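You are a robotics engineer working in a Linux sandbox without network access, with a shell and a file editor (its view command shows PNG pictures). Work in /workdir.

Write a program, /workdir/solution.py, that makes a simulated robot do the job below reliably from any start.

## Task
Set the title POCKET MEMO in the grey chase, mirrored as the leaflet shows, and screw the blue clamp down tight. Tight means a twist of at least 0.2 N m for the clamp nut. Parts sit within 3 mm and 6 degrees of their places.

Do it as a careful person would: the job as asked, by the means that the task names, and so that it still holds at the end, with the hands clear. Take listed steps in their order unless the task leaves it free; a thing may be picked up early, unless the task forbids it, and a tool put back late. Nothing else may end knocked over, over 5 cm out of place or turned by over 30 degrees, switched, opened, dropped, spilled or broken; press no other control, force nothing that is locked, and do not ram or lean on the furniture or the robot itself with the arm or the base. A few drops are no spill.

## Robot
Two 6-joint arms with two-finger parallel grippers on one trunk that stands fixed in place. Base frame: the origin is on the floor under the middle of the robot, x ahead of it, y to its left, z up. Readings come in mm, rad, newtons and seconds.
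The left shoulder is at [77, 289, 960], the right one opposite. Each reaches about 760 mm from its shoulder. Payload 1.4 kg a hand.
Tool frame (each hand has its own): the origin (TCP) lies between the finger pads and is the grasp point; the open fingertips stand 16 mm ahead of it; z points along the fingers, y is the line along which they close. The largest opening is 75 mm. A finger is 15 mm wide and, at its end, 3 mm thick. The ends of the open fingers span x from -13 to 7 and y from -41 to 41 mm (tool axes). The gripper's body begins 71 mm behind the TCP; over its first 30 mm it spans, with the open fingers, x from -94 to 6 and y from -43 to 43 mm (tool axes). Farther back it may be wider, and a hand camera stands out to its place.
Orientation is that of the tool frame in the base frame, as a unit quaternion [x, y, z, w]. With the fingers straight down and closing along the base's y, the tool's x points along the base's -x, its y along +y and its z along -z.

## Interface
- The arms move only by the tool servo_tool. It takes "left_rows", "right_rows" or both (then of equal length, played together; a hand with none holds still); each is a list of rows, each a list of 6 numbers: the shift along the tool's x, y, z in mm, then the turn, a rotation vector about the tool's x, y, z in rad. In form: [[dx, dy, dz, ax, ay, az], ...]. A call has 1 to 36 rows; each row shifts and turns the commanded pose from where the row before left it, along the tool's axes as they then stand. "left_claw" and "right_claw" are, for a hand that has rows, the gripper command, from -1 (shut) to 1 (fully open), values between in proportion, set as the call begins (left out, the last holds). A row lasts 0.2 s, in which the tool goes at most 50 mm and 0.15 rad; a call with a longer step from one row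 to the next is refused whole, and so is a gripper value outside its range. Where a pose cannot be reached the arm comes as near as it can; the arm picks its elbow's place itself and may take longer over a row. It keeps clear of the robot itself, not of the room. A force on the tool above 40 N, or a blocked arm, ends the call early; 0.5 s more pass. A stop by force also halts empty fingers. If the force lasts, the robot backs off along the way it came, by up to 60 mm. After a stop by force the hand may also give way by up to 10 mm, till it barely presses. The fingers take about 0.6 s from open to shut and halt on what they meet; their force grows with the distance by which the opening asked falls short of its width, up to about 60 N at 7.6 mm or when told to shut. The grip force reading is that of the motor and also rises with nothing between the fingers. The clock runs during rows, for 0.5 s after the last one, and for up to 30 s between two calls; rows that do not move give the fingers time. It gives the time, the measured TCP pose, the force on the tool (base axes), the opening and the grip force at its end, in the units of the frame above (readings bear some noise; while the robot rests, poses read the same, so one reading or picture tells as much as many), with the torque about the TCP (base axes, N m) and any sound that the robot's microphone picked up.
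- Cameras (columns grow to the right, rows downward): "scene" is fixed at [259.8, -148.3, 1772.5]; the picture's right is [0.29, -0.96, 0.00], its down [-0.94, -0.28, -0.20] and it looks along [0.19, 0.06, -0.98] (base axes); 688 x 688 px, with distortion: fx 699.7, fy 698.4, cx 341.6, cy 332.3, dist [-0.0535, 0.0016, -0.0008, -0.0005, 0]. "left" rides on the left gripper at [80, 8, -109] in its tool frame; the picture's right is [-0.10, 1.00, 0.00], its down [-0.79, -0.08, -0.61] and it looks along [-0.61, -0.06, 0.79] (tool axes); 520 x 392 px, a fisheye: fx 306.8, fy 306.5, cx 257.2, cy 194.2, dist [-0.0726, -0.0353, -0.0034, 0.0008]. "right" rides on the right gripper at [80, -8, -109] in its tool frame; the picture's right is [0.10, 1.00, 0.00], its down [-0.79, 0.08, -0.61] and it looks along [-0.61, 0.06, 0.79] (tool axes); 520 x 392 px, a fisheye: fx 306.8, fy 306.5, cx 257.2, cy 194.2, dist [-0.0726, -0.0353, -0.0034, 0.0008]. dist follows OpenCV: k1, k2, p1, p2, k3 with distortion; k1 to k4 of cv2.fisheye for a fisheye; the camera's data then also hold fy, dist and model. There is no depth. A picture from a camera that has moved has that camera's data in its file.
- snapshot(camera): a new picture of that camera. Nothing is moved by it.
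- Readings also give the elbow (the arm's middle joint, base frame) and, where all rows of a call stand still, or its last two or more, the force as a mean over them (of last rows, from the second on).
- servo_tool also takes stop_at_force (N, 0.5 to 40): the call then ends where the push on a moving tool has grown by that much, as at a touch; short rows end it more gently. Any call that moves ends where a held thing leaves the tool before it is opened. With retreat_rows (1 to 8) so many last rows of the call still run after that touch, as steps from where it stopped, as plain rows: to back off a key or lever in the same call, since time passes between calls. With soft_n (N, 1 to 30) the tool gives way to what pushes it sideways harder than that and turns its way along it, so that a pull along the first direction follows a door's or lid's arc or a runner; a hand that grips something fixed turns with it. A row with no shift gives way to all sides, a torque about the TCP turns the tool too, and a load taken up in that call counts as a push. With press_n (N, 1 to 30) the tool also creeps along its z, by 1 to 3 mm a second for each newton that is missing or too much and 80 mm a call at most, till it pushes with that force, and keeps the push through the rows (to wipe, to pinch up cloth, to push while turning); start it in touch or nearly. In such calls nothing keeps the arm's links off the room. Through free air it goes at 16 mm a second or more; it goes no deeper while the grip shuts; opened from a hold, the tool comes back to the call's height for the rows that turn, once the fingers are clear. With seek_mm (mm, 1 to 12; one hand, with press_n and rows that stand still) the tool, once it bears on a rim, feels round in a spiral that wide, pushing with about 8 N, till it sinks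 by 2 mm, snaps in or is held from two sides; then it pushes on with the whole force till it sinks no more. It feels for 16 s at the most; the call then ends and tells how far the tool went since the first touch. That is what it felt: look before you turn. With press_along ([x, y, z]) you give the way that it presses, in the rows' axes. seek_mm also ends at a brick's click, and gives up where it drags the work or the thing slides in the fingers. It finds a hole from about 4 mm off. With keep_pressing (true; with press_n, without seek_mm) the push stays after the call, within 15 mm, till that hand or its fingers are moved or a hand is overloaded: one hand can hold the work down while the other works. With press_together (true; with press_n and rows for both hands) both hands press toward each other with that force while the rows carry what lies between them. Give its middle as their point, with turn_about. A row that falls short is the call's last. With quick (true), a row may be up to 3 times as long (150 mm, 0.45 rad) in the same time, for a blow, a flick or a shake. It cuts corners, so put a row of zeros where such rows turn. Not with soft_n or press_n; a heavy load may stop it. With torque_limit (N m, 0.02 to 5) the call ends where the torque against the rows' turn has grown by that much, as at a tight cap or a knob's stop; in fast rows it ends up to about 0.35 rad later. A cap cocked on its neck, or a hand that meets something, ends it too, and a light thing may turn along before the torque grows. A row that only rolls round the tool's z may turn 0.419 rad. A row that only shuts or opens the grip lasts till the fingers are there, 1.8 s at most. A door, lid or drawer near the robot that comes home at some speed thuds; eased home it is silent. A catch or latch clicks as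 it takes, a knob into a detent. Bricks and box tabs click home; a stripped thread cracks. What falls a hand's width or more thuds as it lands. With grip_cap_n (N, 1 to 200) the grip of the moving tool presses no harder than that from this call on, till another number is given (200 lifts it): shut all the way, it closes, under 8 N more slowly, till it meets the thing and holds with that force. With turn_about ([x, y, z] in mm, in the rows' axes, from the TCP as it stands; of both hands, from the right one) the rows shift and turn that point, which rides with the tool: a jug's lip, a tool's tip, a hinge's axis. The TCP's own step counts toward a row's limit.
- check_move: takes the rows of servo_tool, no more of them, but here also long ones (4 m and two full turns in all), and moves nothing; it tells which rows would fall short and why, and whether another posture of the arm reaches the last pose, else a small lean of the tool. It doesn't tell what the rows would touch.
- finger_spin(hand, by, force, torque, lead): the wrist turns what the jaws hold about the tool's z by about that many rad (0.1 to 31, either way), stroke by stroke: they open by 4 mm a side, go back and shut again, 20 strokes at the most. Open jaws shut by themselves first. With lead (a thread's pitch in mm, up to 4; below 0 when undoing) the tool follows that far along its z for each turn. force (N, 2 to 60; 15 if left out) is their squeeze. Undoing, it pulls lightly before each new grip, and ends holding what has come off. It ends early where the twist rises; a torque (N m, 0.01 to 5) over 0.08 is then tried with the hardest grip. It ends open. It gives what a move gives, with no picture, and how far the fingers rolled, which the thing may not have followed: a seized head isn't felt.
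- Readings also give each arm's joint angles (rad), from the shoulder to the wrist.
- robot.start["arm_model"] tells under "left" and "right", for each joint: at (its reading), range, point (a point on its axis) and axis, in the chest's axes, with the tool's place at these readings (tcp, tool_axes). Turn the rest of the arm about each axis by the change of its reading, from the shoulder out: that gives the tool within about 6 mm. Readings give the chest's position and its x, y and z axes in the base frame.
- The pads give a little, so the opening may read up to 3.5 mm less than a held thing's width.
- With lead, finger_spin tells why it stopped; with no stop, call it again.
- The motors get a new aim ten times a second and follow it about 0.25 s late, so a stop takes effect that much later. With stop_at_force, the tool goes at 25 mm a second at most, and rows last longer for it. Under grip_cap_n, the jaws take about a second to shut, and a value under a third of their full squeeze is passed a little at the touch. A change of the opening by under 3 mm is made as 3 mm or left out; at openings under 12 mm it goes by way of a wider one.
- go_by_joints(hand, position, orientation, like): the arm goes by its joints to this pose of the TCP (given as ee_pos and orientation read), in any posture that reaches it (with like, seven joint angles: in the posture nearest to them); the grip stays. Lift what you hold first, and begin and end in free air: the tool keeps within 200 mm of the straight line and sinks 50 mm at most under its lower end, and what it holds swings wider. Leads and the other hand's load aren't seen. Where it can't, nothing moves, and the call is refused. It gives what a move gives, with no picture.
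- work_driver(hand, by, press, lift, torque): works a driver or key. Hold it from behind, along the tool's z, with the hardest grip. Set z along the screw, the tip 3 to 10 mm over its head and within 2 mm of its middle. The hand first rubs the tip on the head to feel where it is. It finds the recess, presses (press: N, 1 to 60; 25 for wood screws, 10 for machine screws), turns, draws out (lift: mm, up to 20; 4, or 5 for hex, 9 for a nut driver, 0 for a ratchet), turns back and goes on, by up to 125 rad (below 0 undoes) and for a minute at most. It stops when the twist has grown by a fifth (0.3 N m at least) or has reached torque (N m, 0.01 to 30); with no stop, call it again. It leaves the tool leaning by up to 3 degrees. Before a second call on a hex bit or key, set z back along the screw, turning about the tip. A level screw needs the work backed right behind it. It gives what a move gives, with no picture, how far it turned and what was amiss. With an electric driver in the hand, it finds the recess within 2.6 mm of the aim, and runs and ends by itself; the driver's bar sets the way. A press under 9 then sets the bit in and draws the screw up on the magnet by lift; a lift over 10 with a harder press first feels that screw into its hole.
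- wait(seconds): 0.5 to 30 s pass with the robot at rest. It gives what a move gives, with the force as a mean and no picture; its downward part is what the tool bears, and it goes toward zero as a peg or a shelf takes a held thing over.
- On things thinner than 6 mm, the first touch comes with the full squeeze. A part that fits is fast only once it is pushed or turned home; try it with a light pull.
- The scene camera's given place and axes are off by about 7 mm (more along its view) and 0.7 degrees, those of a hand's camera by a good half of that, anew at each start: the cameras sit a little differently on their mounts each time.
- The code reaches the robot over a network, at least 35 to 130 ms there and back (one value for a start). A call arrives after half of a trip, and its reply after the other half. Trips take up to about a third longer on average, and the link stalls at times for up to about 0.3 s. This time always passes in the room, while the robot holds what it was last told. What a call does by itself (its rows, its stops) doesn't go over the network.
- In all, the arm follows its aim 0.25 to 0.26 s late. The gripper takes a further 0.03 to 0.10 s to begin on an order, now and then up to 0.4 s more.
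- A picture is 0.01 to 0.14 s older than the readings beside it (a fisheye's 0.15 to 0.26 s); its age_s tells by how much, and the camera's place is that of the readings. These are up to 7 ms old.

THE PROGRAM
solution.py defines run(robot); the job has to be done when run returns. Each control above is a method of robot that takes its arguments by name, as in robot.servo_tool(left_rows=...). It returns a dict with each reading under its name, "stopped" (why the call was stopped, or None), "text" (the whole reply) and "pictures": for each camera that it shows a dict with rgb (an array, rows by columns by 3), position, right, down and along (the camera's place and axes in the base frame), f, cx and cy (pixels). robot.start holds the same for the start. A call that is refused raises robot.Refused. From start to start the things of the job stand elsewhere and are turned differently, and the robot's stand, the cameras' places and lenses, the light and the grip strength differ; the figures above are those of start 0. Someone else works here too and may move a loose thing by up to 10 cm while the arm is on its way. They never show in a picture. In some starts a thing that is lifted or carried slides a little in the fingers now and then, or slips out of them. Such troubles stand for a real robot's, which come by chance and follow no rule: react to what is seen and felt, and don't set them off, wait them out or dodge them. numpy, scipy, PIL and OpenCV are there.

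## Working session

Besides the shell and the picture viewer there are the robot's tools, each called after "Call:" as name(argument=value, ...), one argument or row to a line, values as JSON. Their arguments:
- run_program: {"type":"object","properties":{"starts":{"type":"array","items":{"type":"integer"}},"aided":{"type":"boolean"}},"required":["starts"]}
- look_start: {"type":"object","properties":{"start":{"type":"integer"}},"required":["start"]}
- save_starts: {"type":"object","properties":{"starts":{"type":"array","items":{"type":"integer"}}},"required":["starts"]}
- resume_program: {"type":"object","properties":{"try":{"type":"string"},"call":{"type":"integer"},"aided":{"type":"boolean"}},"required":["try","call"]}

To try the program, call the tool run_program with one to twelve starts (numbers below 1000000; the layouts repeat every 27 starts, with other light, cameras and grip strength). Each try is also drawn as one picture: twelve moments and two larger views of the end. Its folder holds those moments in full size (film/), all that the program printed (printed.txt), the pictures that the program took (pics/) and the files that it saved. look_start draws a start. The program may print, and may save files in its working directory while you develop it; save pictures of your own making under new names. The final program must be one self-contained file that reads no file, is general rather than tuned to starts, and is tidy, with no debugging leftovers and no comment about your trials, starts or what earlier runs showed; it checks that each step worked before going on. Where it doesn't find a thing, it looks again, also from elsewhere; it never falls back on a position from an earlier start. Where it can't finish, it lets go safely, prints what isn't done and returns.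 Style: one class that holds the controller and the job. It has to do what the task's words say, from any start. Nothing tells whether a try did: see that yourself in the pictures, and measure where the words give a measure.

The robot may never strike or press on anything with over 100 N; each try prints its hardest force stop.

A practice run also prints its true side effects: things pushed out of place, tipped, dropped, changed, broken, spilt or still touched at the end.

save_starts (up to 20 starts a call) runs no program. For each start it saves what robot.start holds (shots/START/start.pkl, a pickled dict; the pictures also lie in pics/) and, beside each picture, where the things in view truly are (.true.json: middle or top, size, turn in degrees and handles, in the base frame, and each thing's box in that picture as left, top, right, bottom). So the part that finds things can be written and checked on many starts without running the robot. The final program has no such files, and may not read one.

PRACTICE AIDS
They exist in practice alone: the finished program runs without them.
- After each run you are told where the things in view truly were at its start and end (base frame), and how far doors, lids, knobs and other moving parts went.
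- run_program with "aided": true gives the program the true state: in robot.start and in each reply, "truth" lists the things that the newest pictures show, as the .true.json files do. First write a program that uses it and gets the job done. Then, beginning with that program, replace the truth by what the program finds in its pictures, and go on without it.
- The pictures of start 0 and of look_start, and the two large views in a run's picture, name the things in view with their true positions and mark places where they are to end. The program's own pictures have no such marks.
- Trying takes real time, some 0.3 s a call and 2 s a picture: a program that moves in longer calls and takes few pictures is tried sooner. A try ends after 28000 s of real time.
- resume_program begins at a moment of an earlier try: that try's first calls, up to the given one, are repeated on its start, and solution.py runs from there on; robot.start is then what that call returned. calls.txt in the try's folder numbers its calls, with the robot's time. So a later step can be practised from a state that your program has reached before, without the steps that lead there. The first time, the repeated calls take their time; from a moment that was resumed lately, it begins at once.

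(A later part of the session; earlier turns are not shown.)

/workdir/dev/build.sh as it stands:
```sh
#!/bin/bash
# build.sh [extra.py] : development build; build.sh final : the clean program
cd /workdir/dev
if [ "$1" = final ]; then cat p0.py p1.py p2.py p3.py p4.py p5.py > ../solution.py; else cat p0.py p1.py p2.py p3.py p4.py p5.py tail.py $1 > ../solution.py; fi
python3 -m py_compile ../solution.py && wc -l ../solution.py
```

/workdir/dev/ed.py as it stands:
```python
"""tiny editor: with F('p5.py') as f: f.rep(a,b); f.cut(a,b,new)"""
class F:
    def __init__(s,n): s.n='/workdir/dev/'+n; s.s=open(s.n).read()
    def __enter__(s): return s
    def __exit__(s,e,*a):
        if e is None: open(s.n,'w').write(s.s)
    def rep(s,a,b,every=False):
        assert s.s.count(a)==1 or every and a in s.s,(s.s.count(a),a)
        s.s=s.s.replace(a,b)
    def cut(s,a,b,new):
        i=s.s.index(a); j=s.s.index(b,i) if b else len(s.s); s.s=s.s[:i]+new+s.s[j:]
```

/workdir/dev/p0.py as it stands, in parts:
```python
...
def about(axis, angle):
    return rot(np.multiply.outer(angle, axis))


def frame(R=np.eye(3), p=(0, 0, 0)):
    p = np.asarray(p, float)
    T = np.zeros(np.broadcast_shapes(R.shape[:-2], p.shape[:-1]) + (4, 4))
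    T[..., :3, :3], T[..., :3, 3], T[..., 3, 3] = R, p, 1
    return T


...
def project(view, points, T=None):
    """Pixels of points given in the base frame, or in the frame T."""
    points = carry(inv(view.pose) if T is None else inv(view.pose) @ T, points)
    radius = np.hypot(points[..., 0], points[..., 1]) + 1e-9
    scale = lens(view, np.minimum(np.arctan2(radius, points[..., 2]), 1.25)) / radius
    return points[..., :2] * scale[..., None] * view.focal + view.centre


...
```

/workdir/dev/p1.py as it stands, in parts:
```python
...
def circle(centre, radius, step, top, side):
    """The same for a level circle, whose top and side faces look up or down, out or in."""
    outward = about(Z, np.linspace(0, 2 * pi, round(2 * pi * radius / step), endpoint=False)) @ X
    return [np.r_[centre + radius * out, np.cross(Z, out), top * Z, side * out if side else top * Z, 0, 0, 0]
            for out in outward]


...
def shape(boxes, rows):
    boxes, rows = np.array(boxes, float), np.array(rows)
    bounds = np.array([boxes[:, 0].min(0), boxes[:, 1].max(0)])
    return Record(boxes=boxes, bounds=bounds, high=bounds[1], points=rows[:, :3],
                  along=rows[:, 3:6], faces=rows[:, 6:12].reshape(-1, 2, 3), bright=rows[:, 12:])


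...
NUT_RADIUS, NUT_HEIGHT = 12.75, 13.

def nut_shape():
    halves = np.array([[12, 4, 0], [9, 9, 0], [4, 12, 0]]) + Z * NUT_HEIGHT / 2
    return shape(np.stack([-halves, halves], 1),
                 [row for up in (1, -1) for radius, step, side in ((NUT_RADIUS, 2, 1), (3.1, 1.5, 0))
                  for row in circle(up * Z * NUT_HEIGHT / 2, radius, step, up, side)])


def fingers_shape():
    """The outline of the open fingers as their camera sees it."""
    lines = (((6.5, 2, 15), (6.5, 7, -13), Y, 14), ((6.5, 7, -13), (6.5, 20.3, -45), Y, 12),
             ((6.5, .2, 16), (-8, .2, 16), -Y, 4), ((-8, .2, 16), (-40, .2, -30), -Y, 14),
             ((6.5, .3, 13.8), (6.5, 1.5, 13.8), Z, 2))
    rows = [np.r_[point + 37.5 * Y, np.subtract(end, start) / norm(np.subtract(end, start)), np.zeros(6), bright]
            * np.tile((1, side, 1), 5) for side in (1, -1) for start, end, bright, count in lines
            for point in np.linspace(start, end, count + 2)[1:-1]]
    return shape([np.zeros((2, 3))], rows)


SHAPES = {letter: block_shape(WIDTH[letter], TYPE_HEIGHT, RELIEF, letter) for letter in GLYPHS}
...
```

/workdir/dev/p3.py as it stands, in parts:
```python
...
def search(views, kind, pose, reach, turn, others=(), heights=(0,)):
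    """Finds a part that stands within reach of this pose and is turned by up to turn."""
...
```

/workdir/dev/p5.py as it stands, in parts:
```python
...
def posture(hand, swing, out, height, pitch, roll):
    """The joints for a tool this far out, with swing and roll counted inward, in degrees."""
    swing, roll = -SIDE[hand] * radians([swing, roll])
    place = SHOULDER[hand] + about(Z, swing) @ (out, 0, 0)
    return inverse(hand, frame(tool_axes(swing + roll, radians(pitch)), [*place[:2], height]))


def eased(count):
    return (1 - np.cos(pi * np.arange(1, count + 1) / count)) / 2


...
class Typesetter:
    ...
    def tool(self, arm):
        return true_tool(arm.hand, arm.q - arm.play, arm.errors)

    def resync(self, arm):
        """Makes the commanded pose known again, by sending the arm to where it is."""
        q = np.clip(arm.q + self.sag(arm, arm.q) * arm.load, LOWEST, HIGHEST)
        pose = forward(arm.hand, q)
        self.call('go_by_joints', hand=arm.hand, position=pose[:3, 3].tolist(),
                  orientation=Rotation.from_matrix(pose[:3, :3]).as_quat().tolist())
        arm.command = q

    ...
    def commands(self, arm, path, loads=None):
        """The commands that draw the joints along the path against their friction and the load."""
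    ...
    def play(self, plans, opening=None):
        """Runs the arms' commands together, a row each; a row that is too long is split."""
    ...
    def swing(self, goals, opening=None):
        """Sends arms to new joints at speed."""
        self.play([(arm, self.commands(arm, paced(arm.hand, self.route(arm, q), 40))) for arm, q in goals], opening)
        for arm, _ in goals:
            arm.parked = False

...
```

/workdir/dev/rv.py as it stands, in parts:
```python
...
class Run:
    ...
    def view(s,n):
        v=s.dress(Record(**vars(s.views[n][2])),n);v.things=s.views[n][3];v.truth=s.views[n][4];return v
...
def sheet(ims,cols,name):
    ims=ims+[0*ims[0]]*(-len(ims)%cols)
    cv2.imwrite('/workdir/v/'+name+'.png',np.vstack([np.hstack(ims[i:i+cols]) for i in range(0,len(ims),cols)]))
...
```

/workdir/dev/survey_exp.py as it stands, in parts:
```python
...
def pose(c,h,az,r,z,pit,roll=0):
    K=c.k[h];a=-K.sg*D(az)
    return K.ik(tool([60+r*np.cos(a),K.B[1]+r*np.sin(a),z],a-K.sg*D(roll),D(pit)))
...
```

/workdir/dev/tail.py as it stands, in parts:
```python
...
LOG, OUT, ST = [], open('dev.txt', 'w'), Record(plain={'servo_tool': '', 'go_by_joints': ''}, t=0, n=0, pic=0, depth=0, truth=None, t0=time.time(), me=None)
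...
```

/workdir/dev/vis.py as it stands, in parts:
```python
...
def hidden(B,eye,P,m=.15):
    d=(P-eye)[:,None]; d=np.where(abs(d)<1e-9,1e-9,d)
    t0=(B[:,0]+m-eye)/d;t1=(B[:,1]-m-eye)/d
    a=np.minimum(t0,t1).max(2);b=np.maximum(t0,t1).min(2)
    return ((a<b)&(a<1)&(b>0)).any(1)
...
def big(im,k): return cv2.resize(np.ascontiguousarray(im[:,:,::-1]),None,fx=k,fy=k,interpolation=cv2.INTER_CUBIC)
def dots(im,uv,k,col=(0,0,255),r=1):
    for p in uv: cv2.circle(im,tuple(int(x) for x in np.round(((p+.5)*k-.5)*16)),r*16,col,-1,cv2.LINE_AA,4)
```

```bash
cd /workdir; W=420 dev/d 019 16 36 75| grep -v 'steer\|^.*sight' | head -90; echo; W=250 dev/d 019 19 30 | grep -v 'steer\|^.*sight' | head -50
```

```text
158 p036 check_grip 0.58/139 w47.3 at [16.8 0.1 -3.1] pitch -45.4 T:cla [-0. 0.4 0.4] y-106 t1
160 p036 glide miss [4.3 -2.6 -0.8|-0.3 -0.8 -0.1] load 0.8
164 p036 glide miss [-0.9 -0.0 -0.6|0.0 0.0 -0.0]
165 p037 track clamp 0.68/168 (265.1 226.9 749.4 y-106.2 t0.3) T:cla [-0.1 1.1 0.6] y-106 t0
165 p037 take clamp left (265.1 226.9 749.4 y-106.2 t0.0) tool (270.1 244.1 754.4 y-106.2 t0.0) open 43 cost 0.0 call 114
173 p038 track clamp 0.72/169 (265.3 226.4 749.4 y-106.3 t0.1) T:cla [-0.3 1.6 0.6] y-106 t0
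175 p038 glide miss [4.5 -1.3 -2.0|-0.3 -1.1 0.2]
176 p039 track clamp 0.62/167 (264.9 226.6 749.1 y-106.2 t0.1) T:cla [0.1 1.4 0.9] y-106 t0
178 p039 glide miss [4.0 -1.0 -2.2|-0.3 -1.0 0.2]
179 p040 track clamp 0.63/167 (264.9 226.4 748.9 y-106.2 t0.2) T:cla [0.1 1.6 1.1] y-106 t0
180 p040 glide miss [4.0 -1.2 -2.4|-0.3 -1.0 0.2]
181 p041 track clamp 0.60/167 (264.8 226.5 748.9 y-106.2 t0.2) T:cla [0.2 1.5 1.1] y-106 t0
185 p041 glide miss [0.6 -0.0 0.4|0.0 0.2 0.0] load 0.8
186 p042 check_grip 0.52/134 w27.7 at [18. 0.5 6.2] pitch 0.7 T:cla [0.5 0.6 0.6] y-107 t1
191 p043 check_grip 0.56/134 w27.5 at [18. 0.5 6.3] pitch 0.9 T:cla [0.8 0.9 0.5] y134 t0
191 p043 track chase 0.49/148 (307.3 49.0 753.0 y135.3 t0.4) T:cha [0.7 1. 2. ] y135 t0
194 p043 glide miss [-0.9 1.3 3.3|0.4 0.4 0.0] load 0.8
196 p044 check_grip 0.59/134 w27.5 at [18. 0.5 6.3] pitch 0.9 T:cla [-0.4 0.8 0.4] y135 t0
196 p044 track chase 0.41/150 (308.0 49.2 753.1 y135.0 t0.3) T:cha [-0. 0.8 1.9] y135 t0
214 p044 SAYS servo_tool {'press_n': 4, 'seek_mm': 5} the left tool went since the first touch: [0.8, 0.2, 0.5]
215 p045 check_grip 0.56/134 w27.5 at [18. 0.4 5.9] pitch 0.4 T:cla [0.4 2.8 1. ] y136 t4
215 p045 track chase 0.49/150 (307.7 47.0 751.8 y134.9 t0.4) T:cha [0.3 3. 3.2] y135 t0
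215 p045 SEEK [-56.8 0.4 15.8] [-58.1 1.3 1.1] [-56.7 -0.4 2.2]
216 p045 after resync [-55.4 -0.8 2.9]
217 p046 check_grip 0.57/134 w27.5 at [18. 0.4 6. ] pitch 0.2 T:cla [ 0.9 1.5 -0.2] y136 t4
217 p046 track chase 0.47/149 (307.3 48.3 753.1 y134.8 t0.3) T:cha [0.7 1.7 1.9] y135 t0
219 p046 glide miss [-1.4 0.3 -4.4|-0.3 0.3 0.1] load 0.8
220 p047 check_grip 0.56/134 w27.5 at [18.1 0.4 5.9] pitch 0.2 T:cla [-0.2 2. 0.5] y135 t0
220 p047 track chase 0.51/152 (308.5 48.4 753.0 y135.3 t0.3) T:cha [-0.5 1.6 2. ] y135 t0
224 p047 glide miss [0.3 -0.4 2.3|-0.1 -0.1 -0.0]
225 p048 track chase 0.50/164 (308.1 48.8 753.6 y135.3 t0.3) T:cha [-0.1 1.2 1.4] y135 t0
225 p048 track clamp 0.64/169 (335.8 21.4 764.0 y135.0 t0.4) T:cla [ 0.2 1.6 -0. ] y135 t0
225 p048 confirm clamp OFF [-0.6 0.1 0.2|-0.0 0.1 -0.3]
225 p048 set_nut ======== call 151
225 p048 take nut right (523.6 -172.6 746.2 y0.0 t0.1) tool (519.8 -173.6 759.1 y-165.0 t21.0) open 46 cost 1.8 call 151
241 p049 track nut 0.59/72 (523.9 -172.5 746.7 y0.0 t0.2) T:nu [ 0.1 0.5 -0.7] y59 t0
243 p049 glide miss [0.8 0.5 -0.4|0.2 -0.0 -0.1]
244 p050 track nut 0.67/72 (523.6 -172.3 746.2 y0.0 t0.1) T:nu [ 0.4 0.3 -0.2] y59 t0
248 p050 glide miss [1.3 0.2 3.6|0.2 -0.7 -0.0] load 0.4
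250 p051 check_grip 0.63/52 w24.2 at [-0.8 0.1 15.4] pitch -20.4 T:nu [-2.1 0.3 -0. ] y59 t1
250 p051 put (321.0 162.5 760.7 y-119.4 t20.9)
255 p052 check_grip 0.63/52 w24.2 at [-2.3 0.2 17.7] pitch -19.7 T:nu [-1.3 -3.1 1.7] y105 t1
257 p052 glide miss [-1.0 0.4 -1.0|0.1 -0.1 0.1] load 0.4
261 p052 glide miss [0.3 2.1 4.5|0.6 -0.3 0.1]
262 p053 track nut 0.65/72 (325.6 168.4 746.9 y45.5 t0.4) T:nu [-0.6 -1.4 -0.9] y104 t0
262 p053 take nut left (325.6 168.4 746.9 y-179.5 t0.0) tool (325.6 168.4 759.4 y-179.5 t0.0) open 40 cost 0.0 call 173
272 p054 track nut 0.71/71 (325.2 165.1 746.1 y-179.5 t0.0) T:nu [-0.2 1.9 -0.1] y104 t0
274 p054 glide miss [-0.0 -1.3 1.9|0.1 -0.6 -0.2]
275 p055 track nut 0.65/71 (324.3 165.7 746.1 y-179.5 t0.0) T:nu [ 0.7 1.3 -0.1] y104 t0
277 p055 glide miss [2.4 -2.0 2.7|-0.1 -0.7 -0.2]
278 p056 track nut 0.48/71 (324.8 165.3 746.1 y-179.5 t0.3) T:nu [ 0.2 1.7 -0.1] y104 t0
279 p056 glide miss [-1.3 0.3 -0.0|-0.2 -0.1 -0.1]
280 p057 track nut 0.49/71 (325.0 165.4 746.2 y-179.5 t0.2) T:nu [-0. 1.6 -0.2] y104 t0
284 p057 glide miss [-0.7 0.5 0.5|-0.1 -0.0 -0.0] load 0.4
285 p058 check_grip 0.32/50 w24.2 at [ 1.1 -0. 12.4] pitch 0.0 T:nu [-2.5 0.8 2.8] y105 t0
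289 p059 check_grip 0.35/51 w24.2 at [-1.1 -0.2 15.1] pitch 3.6 T:nu [-1.3 3.9 3.3] y59 t1
289 p059 track chase 0.51/147 (307.9 48.0 752.7 y135.2 t0.1) T:cha [0.1 2. 2.3] y135 t0
291 p059 glide miss [1.4 -1.5 0.5|0.1 -0.1 0.0] load 0.4
292 p060 check_grip 0.40/51 w24.2 at [-1.4 -0.3 15.4] pitch 3.4 T:nu [-0. 3.4 3.6] y59 t3
292 p060 track chase 0.47/165 (307.2 49.1 753.1 y135.1 t0.3) T:cha [0.8 0.9 1.9] y135 t0
310 p060 SAYS servo_tool {'press_n': 4, 'seek_mm': 5} the left tool went since the first touch: [1.8, -2.9, -5.5]|stopped in row 2 (left hand): it sank and bears again, or is held from two sides; the commanded pose is now the measured one
311 p061 check_grip 0.52/51 w24.2 at [-1.4 -0.5 16.1] pitch 8.6 T:nu [-1.2 3.6 3.8] y58 t0
311 p061 track chase 0.52/158 (307.8 48.5 753.1 y135.3 t0.2) T:cha [0.2 1.5 1.9] y135 t0
311 p061 SEEK [-56. 0.2 20. ] [-59.7 1. 8.3] [-59.1 1.2 7.4]
312 p061 after resync [-58.9 1.2 7.5]
313 p062 check_grip 0.56/51 w24.2 at [-1.3 -0.5 16. ] pitch 9.2 T:nu [-1. 3.4 3.6] y58 t0
313 p062 track chase 0.50/157 (307.5 48.6 753.3 y135.3 t0.2) T:cha [0.5 1.4 1.7] y135 t0
315 p062 glide miss [-0.6 1.3 2.0|0.4 0.2 0.3] load 0.4
316 p063 check_grip 0.58/52 w24.2 at [-0.4 -0.4 14.6] pitch 11.0 T:nu [-0.5 1.8 2.5] y60 t0
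316 p063 track chase 0.50/174 (307.8 49.5 752.9 y135.2 t0.1) T:cha [0.2 0.5 2.1] y135 t0
350 p063 SAYS finger_spin {'hand': 'left', 'by': 25, 'lead': 1, 'torque': 0.3} fingers rolled: 4.887|strokes: 3|stopped: the grip shut on nothing
351 p064 track chase 0.49/498 (305.5 48.6 753.0 y135.0 t0.7) T:cha [2.5 1.4 2. ] y135 t0
353 p064 SAYS finger_spin {'hand': 'left', 'by': 25, 'lead': 1, 'torque': 0.3} fingers rolled: 0.0|strokes: 0|stopped: the jaws are shut, and hold nothing
354 p065 track chase 0.48/498 (305.6 48.7 752.9 y135.1 t0.7) T:cha [2.4 1.3 2.1] y135 t0
356 p065 SAYS finger_spin {'hand': 'left', 'by': 25, 'lead': 1, 'torque': 0.3} fingers rolled: 0.0|strokes: 0|stopped: the jaws are shut, and hold nothing
357 p066 track chase 0.50/498 (305.6 48.6 753.0 y135.1 t0.8) T:cha [2.4 1.4 2. ] y135 t0
360 p066 SAYS finger_spin {'hand': 'left', 'by': 25, 'lead': 1, 'torque': 0.3} fingers rolled: 0.0|strokes: 0|stopped: the jaws are shut, and hold nothing
361 p067 track chase 0.52/500 (305.6 48.7 752.9 y135.1 t0.7) T:cha [2.4 1.3 2.1] y135 t0
366 p067 glide miss [1.2 -0.7 3.4|-0.2 -0.2 0.0]
367 p068 track chase 0.51/498 (306.4 47.8 753.0 y135.3 t0.7) T:cha [1.6 2.2 2. ] y135 t0
367 p068 TROUBLE the nut is not where it was lastfit 0.27/53

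108 p030 track clamp 0.64/155 (291.0 197.0 750.3 y-109.7 t0.4) T:cla [-0. 2. -0.3] y-110 t0
108 p030 take clamp left (291.0 197.0 750.3 y-109.7 t0.0) tool (297.1 213.9 755.3 y-109.7 t0.0) open 43 cost 0.0 call 81
116 p031 track clamp 0.60/169 (290.8 199.3 749.9 y-109.4 t0.1) T:cla [ 0.2 -0.3 0.1] y-110 t0
119 p031 glide miss [4.9 -1.3 -0.7|-0.1 -0.9 0.0]
120 p032 track clamp 0.58/160 (290.9 199.4 748.7 y-109.3 t0.1) T:cla [ 0.1 -0.4 1.3] y-110 t0
121 p032 glide miss [4.4 -0.6 -1.9|-0.2 -1.0 0.3]
122 p033 track clamp 0.58/160 (291.1 198.4 748.8 y-109.5 t0.2) T:cla [-0.1 0.6 1.2] y-110 t0
124 p033 glide miss [4.8 -1.3 -1.9|-0.2 -1.0 0.2]
125 p034 track clamp 0.59/160 (290.9 198.3 748.8 y-109.6 t0.2) T:cla [0.1 0.7 1.2] y-110 t0
127 p034 glide miss [4.5 -1.5 -1.9|-0.2 -1.1 0.1]
128 p035 track clamp 0.59/160 (291.0 198.2 748.7 y-109.6 t0.2) T:cla [0. 0.8 1.3] y-110 t0
130 p035 glide miss [4.9 -1.6 -1.8|-0.2 -1.1 0.1]
131 p036 track clamp 0.59/161 (290.6 198.3 748.7 y-109.6 t0.1) T:cla [0.4 0.7 1.3] y-110 t0
134 p036 glide miss [0.4 -0.2 0.6|-0.4 0.3 0.2] load 0.8
135 p037 check_grip 0.59/125 w27.7 at [17.4 -0.1 7. ] pitch -0.2 T:cla [0.4 0.1 0.5] y-110 t1
142 p038 check_grip 0.65/125 w27.7 at [17.4 -0. 7.2] pitch 0.2 T:cla [ 0.2 2.2 -0. ] y138 t1
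142 p038 track chase 0.35/144 (377.3 54.5 752.6 y137.6 t0.2) T:cha [0.7 2.5 2.4] y138 t0
144 p038 glide miss [1.9 -0.3 1.7|-0.0 0.0 0.2] load 0.8
145 p039 check_grip 0.62/125 w27.7 at [17.5 -0. 7. ] pitch 0.0 T:cla [ 0.5 1.6 -0.1] y137 t0
145 p039 track chase 0.37/154 (380.8 51.8 752.4 y137.2 t0.2) T:cha [-2.8 5.2 2.6] y138 t0
156 p039 SAYS servo_tool {'press_n': 4, 'seek_mm': 5} the left tool went since the first touch: [2.2, -0.7, -15.4]|stopped in row 2 (left hand): it sank and bears again, or is held from two sides; the commanded pose is now the measured one
157 p040 check_grip 0.57/125 w27.7 at [17.3 -0.1 6.9] pitch -0.5 T:cla [-1. 2.1 -0.7] y137 t2
157 p040 track chase 0.44/152 (379.4 54.5 753.3 y137.4 t0.8) T:cha [-1.4 2.5 1.7] y138 t0
157 p040 SEEK [-50.6 1. 19.4] [-53.4 -1.2 2.5] [-56.1 0.1 1.4]
158 p040 after resync [-55.5 0.1 1.5]
160 p041 check_grip 0.58/125 w27.7 at [17.5 -0. 6.5] pitch -0.6 T:cla [-0.3 1.8 -1.4] y137 t2
160 p041 track chase 0.44/151 (378.8 54.8 753.5 y137.4 t0.6) T:cha [-0.8 2.2 1.5] y138 t0
161 p041 glide miss [-0.7 0.1 -4.0|-0.0 0.3 0.1] load 0.8
162 p042 check_grip 0.60/125 w27.7 at [17.5 -0. 6.5] pitch -0.7 T:cla [-0.9 2.6 -1.1] y137 t0
162 p042 track chase 0.44/157 (380.0 54.4 753.0 y137.4 t0.9) T:cha [-2. 2.6 2. ] y138 t0
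167 p042 glide miss [1.0 -1.4 5.4|-0.5 -0.7 -0.1]
168 p043 track chase 0.50/162 (378.9 55.5 755.2 y138.2 t0.4) T:cha [-0.9 1.5 -0.2] y138 t0
168 p043 track clamp 0.65/165 (407.6 29.2 765.5 y137.5 t0.3) T:cla [-0.6 1.8 -1.5] y137 t0
168 p043 confirm clamp OFF [-0.4 0.5 0.1|-0.5 -0.0 -0.7]
168 p043 set_nut ======== call 124
168 p043 take nut right (595.1 -30.4 745.9 y0.0 t0.4) tool (589.1 -33.9 757.7 y-150.0 t39.0) open 46 cost 2.2 call 124
184 p044 track nut 0.52/71 (589.2 -32.3 746.1 y0.0 t0.5) T:nu [ 4.8 2.3 -0.1] y106 t0
186 p044 glide miss [-0.4 0.7 9.7|0.4 -0.7 -0.1]
187 p045 track nut 0.54/72 (592.3 -29.8 746.4 y0.0 t0.3) T:nu [ 1.7 -0.2 -0.4] y106 t0
189 p045 glide miss [-5.9 -0.9 -3.1|-0.2 0.6 0.2]
190 p046 track nut 0.60/71 (591.7 -31.1 746.3 y0.0 t0.4) T:nu [ 2.3 1.1 -0.3] y106 t0
192 p046 glide miss [-1.6 -0.1 3.0|0.1 -0.3 0.3]
193 p047 track nut 0.55/71 (592.3 -31.2 746.2 y0.0 t0.3) T:nu [ 1.7 1.2 -0.2] y106 t0
195 p047 glide miss [-1.5 -1.1 3.7|0.1 -0.4 -0.2]
196 p048 track nut 0.43/71 (588.2 -33.4 745.5 y0.0 t0.5) T:nu [5.8 3.4 0.5] y106 t0
198 p048 glide miss [-5.6 -3.3 1.2|-0.5 0.9 -0.2]
199 p049 track nut 0.52/71 (591.3 -31.3 746.4 y0.0 t0.4) T:nu [ 2.7 1.3 -0.4] y106 t0
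200 p049 glide miss [-7.2 -3.3 -6.7|-0.6 1.2 -0.1]
202 p050 track nut 0.64/71 (592.2 -30.8 746.1 y0.0 t0.3) T:nu [ 1.8 0.8 -0.1] y106 t0
202 p050 TROUBLE the fingers stand on something at the nut lastfit 0.64/71
```

```bash
cd /workdir/dev; python3 - <<'E'
from rv import *
R=Run('019_start16')
for n in range(58,70):
    v=R.view(n)
    print(n,v.tool[:3,3],v.q.round(2),[ {k:t[k] for k in t if k not in('name','box')} for t in v.truth if 'nut' in t['name']])
E
python3 rv.py 019_start16 57 58 60 61 63 64 67 68 -s 170 -k 3 -c 4
```

```text
58 [327.43 164.32 796.12] [-0.41  0.5   1.97  0.69  0.01  0.4 ] [{'centre': [326.0, 165.0, 784.0], 'size': [26.0, 26.0, 13.0], 'yaw': 105.0, 'tilt': 0, 'foot_top_z': [778.0, 791.0]}]
59 [349.56   7.14 802.71] [-0.78  0.87  1.29  0.99 -0.   -0.01] [{'centre': [349.0, 10.0, 791.0], 'size': [26.0, 26.0, 13.0], 'yaw': 59.0, 'tilt': 1, 'foot_top_z': [784.0, 798.0]}]
60 [346.96  10.24 794.89] [-0.78  0.94  1.22  1.07 -0.   -0.01] [{'centre': [347.0, 13.0, 783.0], 'size': [26.0, 26.0, 13.0], 'yaw': 59.0, 'tilt': 3, 'foot_top_z': [776.0, 790.0]}]
61 [349.53   6.61 783.31] [-0.79  1.    1.14  1.11  0.01 -0.02] [{'centre': [348.0, 10.0, 771.0], 'size': [26.0, 26.0, 13.0], 'yaw': 58.0, 'tilt': 0, 'foot_top_z': [765.0, 778.0]}]
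62 [349.34   6.79 783.53] [-0.79  1.    1.14  1.11  0.01 -0.02] [{'centre': [348.0, 10.0, 771.0], 'size': [26.0, 26.0, 13.0], 'yaw': 58.0, 'tilt': 0, 'foot_top_z': [765.0, 778.0]}]
63 [350.12   7.18 783.06] [-0.79  1.09  1.    1.23 -0.   -0.01] [{'centre': [348.0, 10.0, 771.0], 'size': [26.0, 26.0, 13.0], 'yaw': 60.0, 'tilt': 0, 'foot_top_z': [765.0, 778.0]}]
64 [367.9   12.65 775.74] [-0.66  0.94  1.29  1.09  0.04  1.46] [{'centre': [348.0, 10.0, 771.0], 'size': [26.0, 26.0, 13.0], 'yaw': 118.0, 'tilt': 0, 'foot_top_z': [764.0, 777.0]}]
65 [367.8   12.81 775.63] [-0.66  0.94  1.29  1.09  0.04  1.46] [{'centre': [348.0, 10.0, 771.0], 'size': [26.0, 26.0, 13.0], 'yaw': 118.0, 'tilt': 0, 'foot_top_z': [764.0, 777.0]}]
66 [367.75  12.77 775.62] [-0.66  0.94  1.29  1.09  0.04  1.46] [{'centre': [348.0, 10.0, 771.0], 'size': [26.0, 26.0, 13.0], 'yaw': 118.0, 'tilt': 0, 'foot_top_z': [764.0, 777.0]}]
67 [367.75  12.9  775.59] [-0.66  0.94  1.29  1.09  0.04  1.46] [{'centre': [348.0, 10.0, 771.0], 'size': [26.0, 26.0, 13.0], 'yaw': 118.0, 'tilt': 0, 'foot_top_z': [764.0, 777.0]}]
68 [366.95  14.96 810.92] [-0.66  0.88  1.24  1.2   0.04  1.46] [{'centre': [348.0, 10.0, 771.0], 'size': [26.0, 26.0, 13.0], 'yaw': 130.0, 'tilt': 0, 'foot_top_z': [764.0, 777.0]}]
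69 [603.2  328.77 860.44] [ 0.06  0.94  0.96  0.81 -0.06 -0.14] [{'centre': [348.0, 10.0, 771.0], 'size': [26.0, 26.0, 13.0], 'yaw': 130.0, 'tilt': 0, 'foot_top_z': [764.0, 777.0]}]
```

View /workdir/v/r.png

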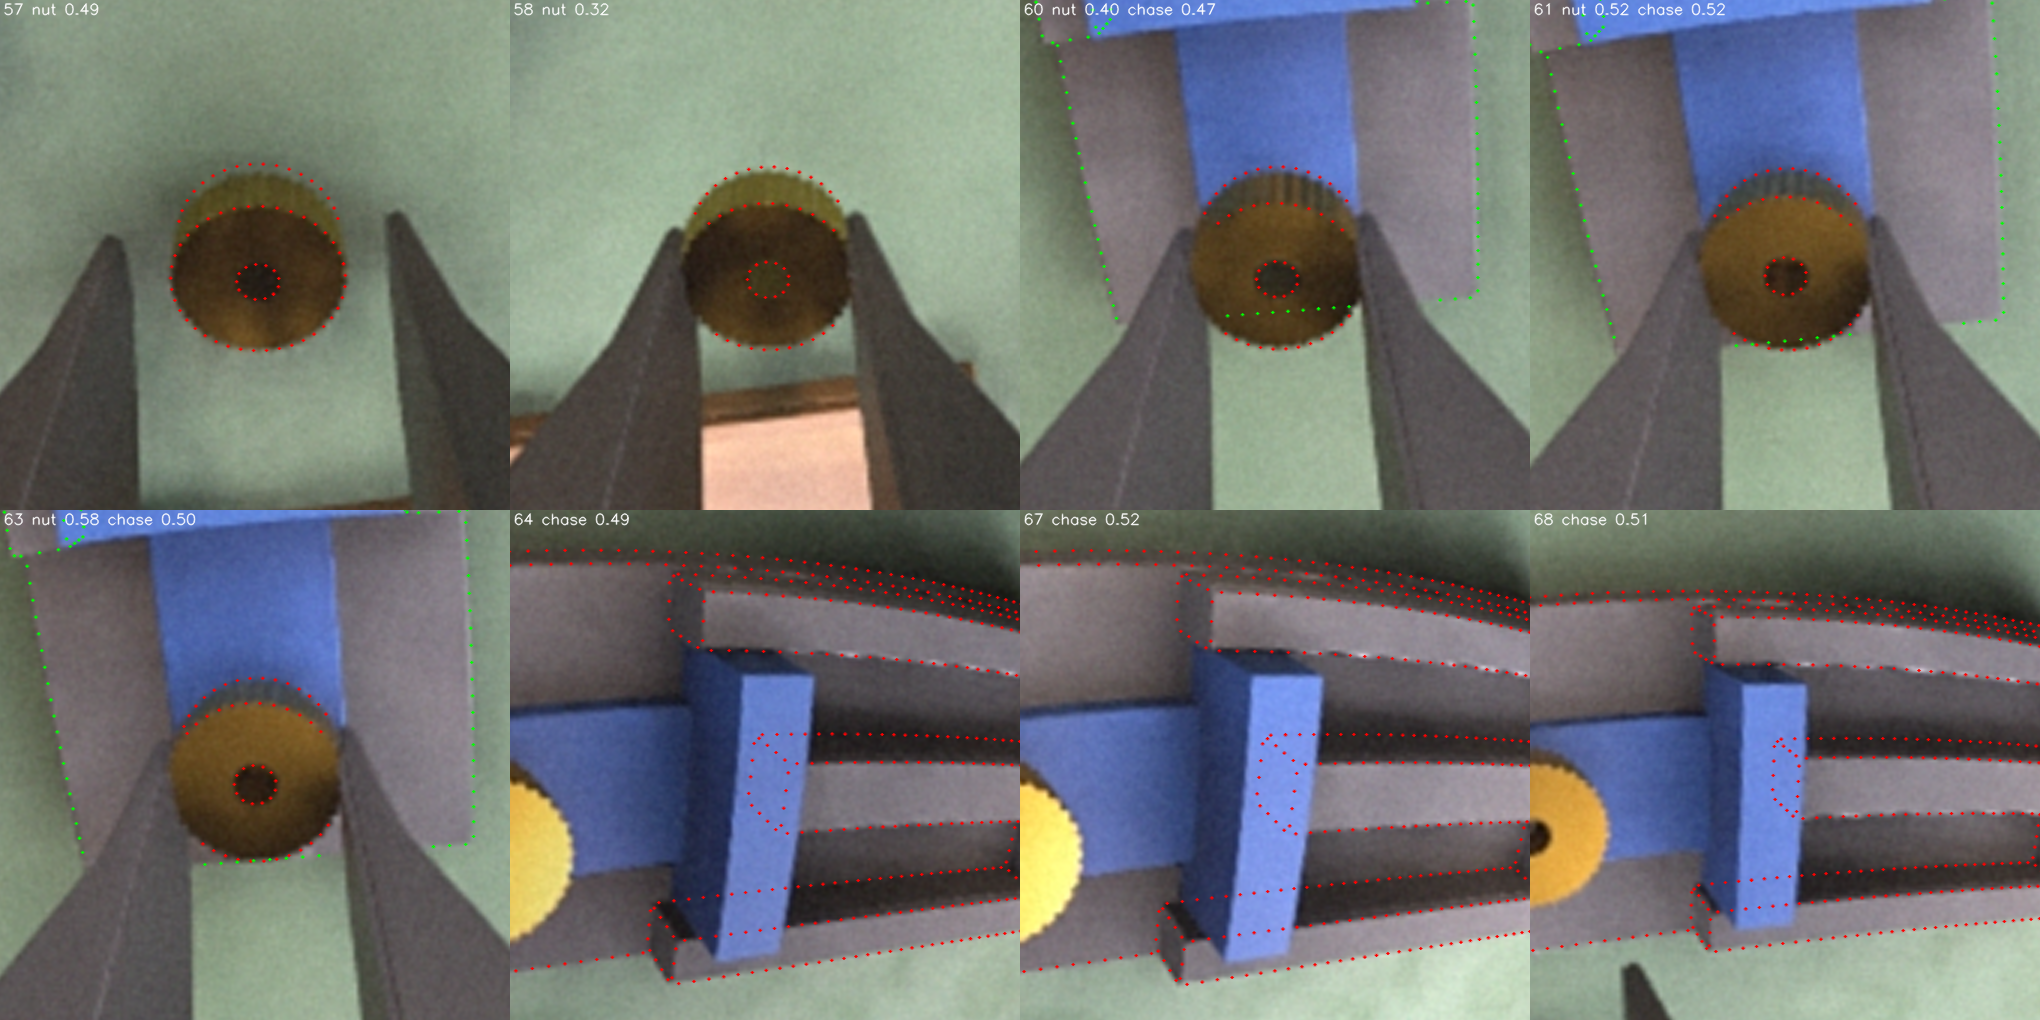

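```bash
cd /workdir/dev; cat > a.py <<'E'
from rv import *
ims=[]
def ring(z,r): return about(Z,np.linspace(0,2*pi,40))@X*r+z*Z
for name,n in (('019_start19',45),('019_start19',47),('019_start16',50),('019_start16',51),('019_start16',57),('019_start16',64),('019_start16',68),('019_start16',54)):
    R=Run(name);v=R.view(n)
    t=[t for t in v.truth if 'nut' in t['name']][0]
    g=frame(p=np.array(t['centre'])+(0,0,.4))
    SHAPES['top']=shape(SHAPES['nut'].boxes,circle(Z*6.5,12.75,1.5,1,0)+circle(Z*6.5,3.1,1.5,1,0))
    f=search([v],'top',g,5,0)
    print(name,n,f.pose[:3,3]-g[:3,3],f.score)
    k=5;im=big(v.rgb,k)
    for z,c in ((6.5,(0,0,255)),(-6.5,(0,0,255)),(-3.5,(255,0,0))): dots(im,project(v,ring(z,12.75),f.pose),k,c)
    x,y=((project(v,f.pose[None,:3,3])[0]-50)*k).astype(int);ims.append(im[y:y+100*k,x:x+100*k])
sheet(ims,4,'r')
E
python3 a.py
```

```text
019_start19 45 [-1.31  0.54 -0.21] 0.7038048271556766
019_start19 47 [-1.59 -1.09 -0.27] 0.7260158218715255
019_start16 50 [-0.18 -0.24 -0.31] 0.8629044235527997
019_start16 51 [ 1.54 -0.47  0.06] 0.8938438321140514
019_start16 57 [ 0.13 -1.55 -0.41] 0.6413895181052771
019_start16 64 [-2.54 -1.55 -0.32] 0.7991785117177397
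019_start16 68 [-1.58 -2.02 -0.16] 0.8647302465978705
019_start16 54 [ 0.13 -1.92 -0.27] 0.8930114488688156
```

View /workdir/v/r.png

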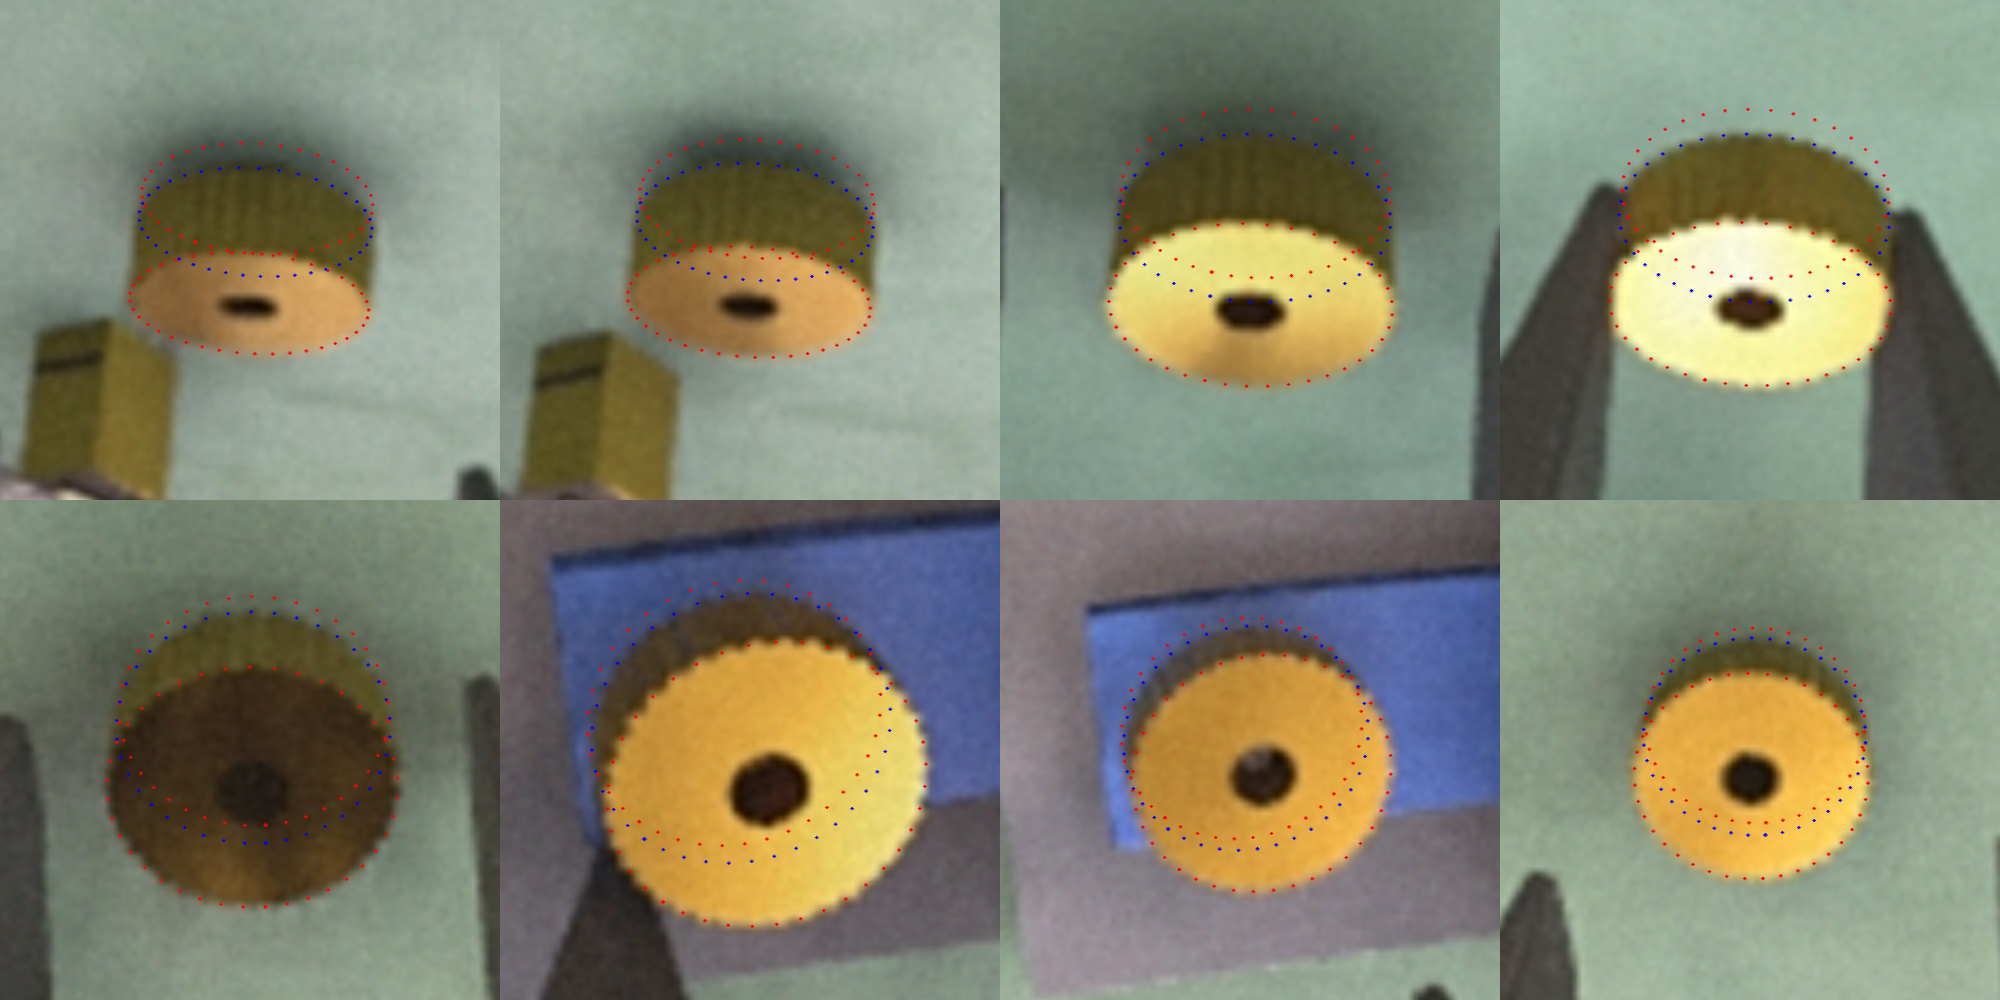

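```bash
cd /workdir/dev; python3 - <<'E'
from ed import F
with F('p1.py') as f:
    f.cut("def nut_shape","def fingers_shape",'''def nut_shape():
    """A knurled disc on a low collar, which stays hidden."""
    halves, top = np.array([[12, 4, 0], [9, 9, 0], [4, 12, 0]]) + Z * NUT_HEIGHT / 2, Z * NUT_HEIGHT / 2
    model = shape(np.stack([3 * Z - halves, halves], 1), circle(top, NUT_RADIUS, 2, 1, 1)
                  + circle(3 * Z - top, NUT_RADIUS, 2, -1, 1) + circle(top, 3.1, 1.5, 1, 0))
    model.bounds[0] = -model.high
    return model


''')
E
cat > a.py <<'E'
from rv import *
R=Run('019_start19')
np.set_printoptions(precision=3)
for l in R.log:
    if l[0]=='glide' and l[1] in range(44,51): print(l[1],'q0',l[3],' dq',((l[4]-l[3])*1e3).round(),'\n cmd-q',((l[5]-l[4])*1e3).round(),'goal-q',((l[8]-l[4])*1e3).round())
E
python3 a.py; grep -c . ../runs/019_start19/dev.txt; tail -3 ../runs/019_start19/dev.txt
```

```text
44 q0 [0.483 0.981 1.228 0.197 0.018 0.07 ]  dq [  1. -22.  62. -33.  -2.   4.] 
 cmd-q [  7. -49.  34. -16.   9.   7.] goal-q [ -1. -27.  18.  -6.  -0.  -6.]
45 q0 [0.484 0.958 1.291 0.164 0.016 0.074]  dq [  0.  -1. -42.  17.  -5.  -9.] 
 cmd-q [  9. -39.  13.   2.  -7. -10.] goal-q [  1. -11.  29.  -8.   3.   2.]
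46 q0 [0.483 0.955 1.252 0.178 0.014 0.065]  dq [-0.  1. 17.  0.  3. -3.] 
 cmd-q [  8. -44.  39. -21.   9.  -6.] goal-q [ -0. -15.  19.  -9.  -1.   6.]
47 q0 [0.483 0.956 1.27  0.175 0.016 0.062]  dq [ -1.  81.   9. -86.   6.  12.] 
 cmd-q [  8.   3.  47. -27.   4.   8.] goal-q [ -0. -19.  26. -15.  -5.  -5.]
48 q0 [0.483 1.038 1.278 0.09  0.022 0.074]  dq [  2. -18.  42. -50.  -5.  -4.] 
 cmd-q [  6. -46.  46.  -0. -10. -14.] goal-q [ -2. -17.  20.  15.  -0.  -1.]
49 q0 [0.484 1.02  1.321 0.04  0.017 0.07 ]  dq [ -1.  -2. -33.  29.  -2.  -2.] 
 cmd-q [  7. -32.   9.  12.  -8. -12.] goal-q [-1. -3. 25.  2.  1.  1.]
50 q0 [0.484 1.02  1.284 0.075 0.016 0.069]  dq [ -1. -49. -49.  98.  -0.  -1.] 
 cmd-q [  7. -52.   8.   9.  -9. -10.] goal-q [ -1. -23.  24.  -1.   1.   3.]
107
  319 p081 END real 289 s cpu 52 calls 229 [array([[ -8., -24., -14., -13., -10., -13.],
       [  8.,  25.,  11.,   6.,  10.,  13.]]), array([[ -8., -42., -12., -17., -10., -13.],
       [  8.,  14.,  35.,  10.,  10.,  13.]])]
```

```bash
cd /workdir/dev; cat > x3.py <<'E'
def DEV(me):
    for arm in me.arms: me.resync(arm)
    rng = np.random.default_rng(1); D = []
    for out, pitch, h in ((270, 0, 900), (270, -30, 880), (330, 0, 850), (330, 40, 850), (400, 0, 850), (400, -30, 860), (450, 0, 850), (450, 40, 850), (520, 20, 850), (560, 40, 850), (600, 40, 850), (630, 45, 850)):
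        roll = rng.uniform(-80, 80) * (pitch == 0)
        Q = [posture(a.hand, 0, out, h, pitch, roll) for a in me.arms]
        me.swing(list(zip(me.arms, Q)))
        D.append(('swing', [(a.q, a.command, 0 * a.q) for a in me.arms]))
        sg = rng.choice([-1, 1], 6); sg[2] = -sg[1] if out > 500 else sg[2]
        for s, size, n in ((sg, .05, 6), (-sg, .05, 6), (sg, .02, 4)):
            q0 = [a.q for a in me.arms]
            me.play([(a, me.commands(a, a.q - a.play + np.r_[eased(n), 1][:, None] * s * size)) for a in me.arms])
            D.append(('slow', [(a.q, a.command, a.q - q) for a, q in zip(me.arms, q0)], s))
    LOG.append(('fric', D))
E
./build.sh x3.py
```

```text
1837 ../solution.py
```

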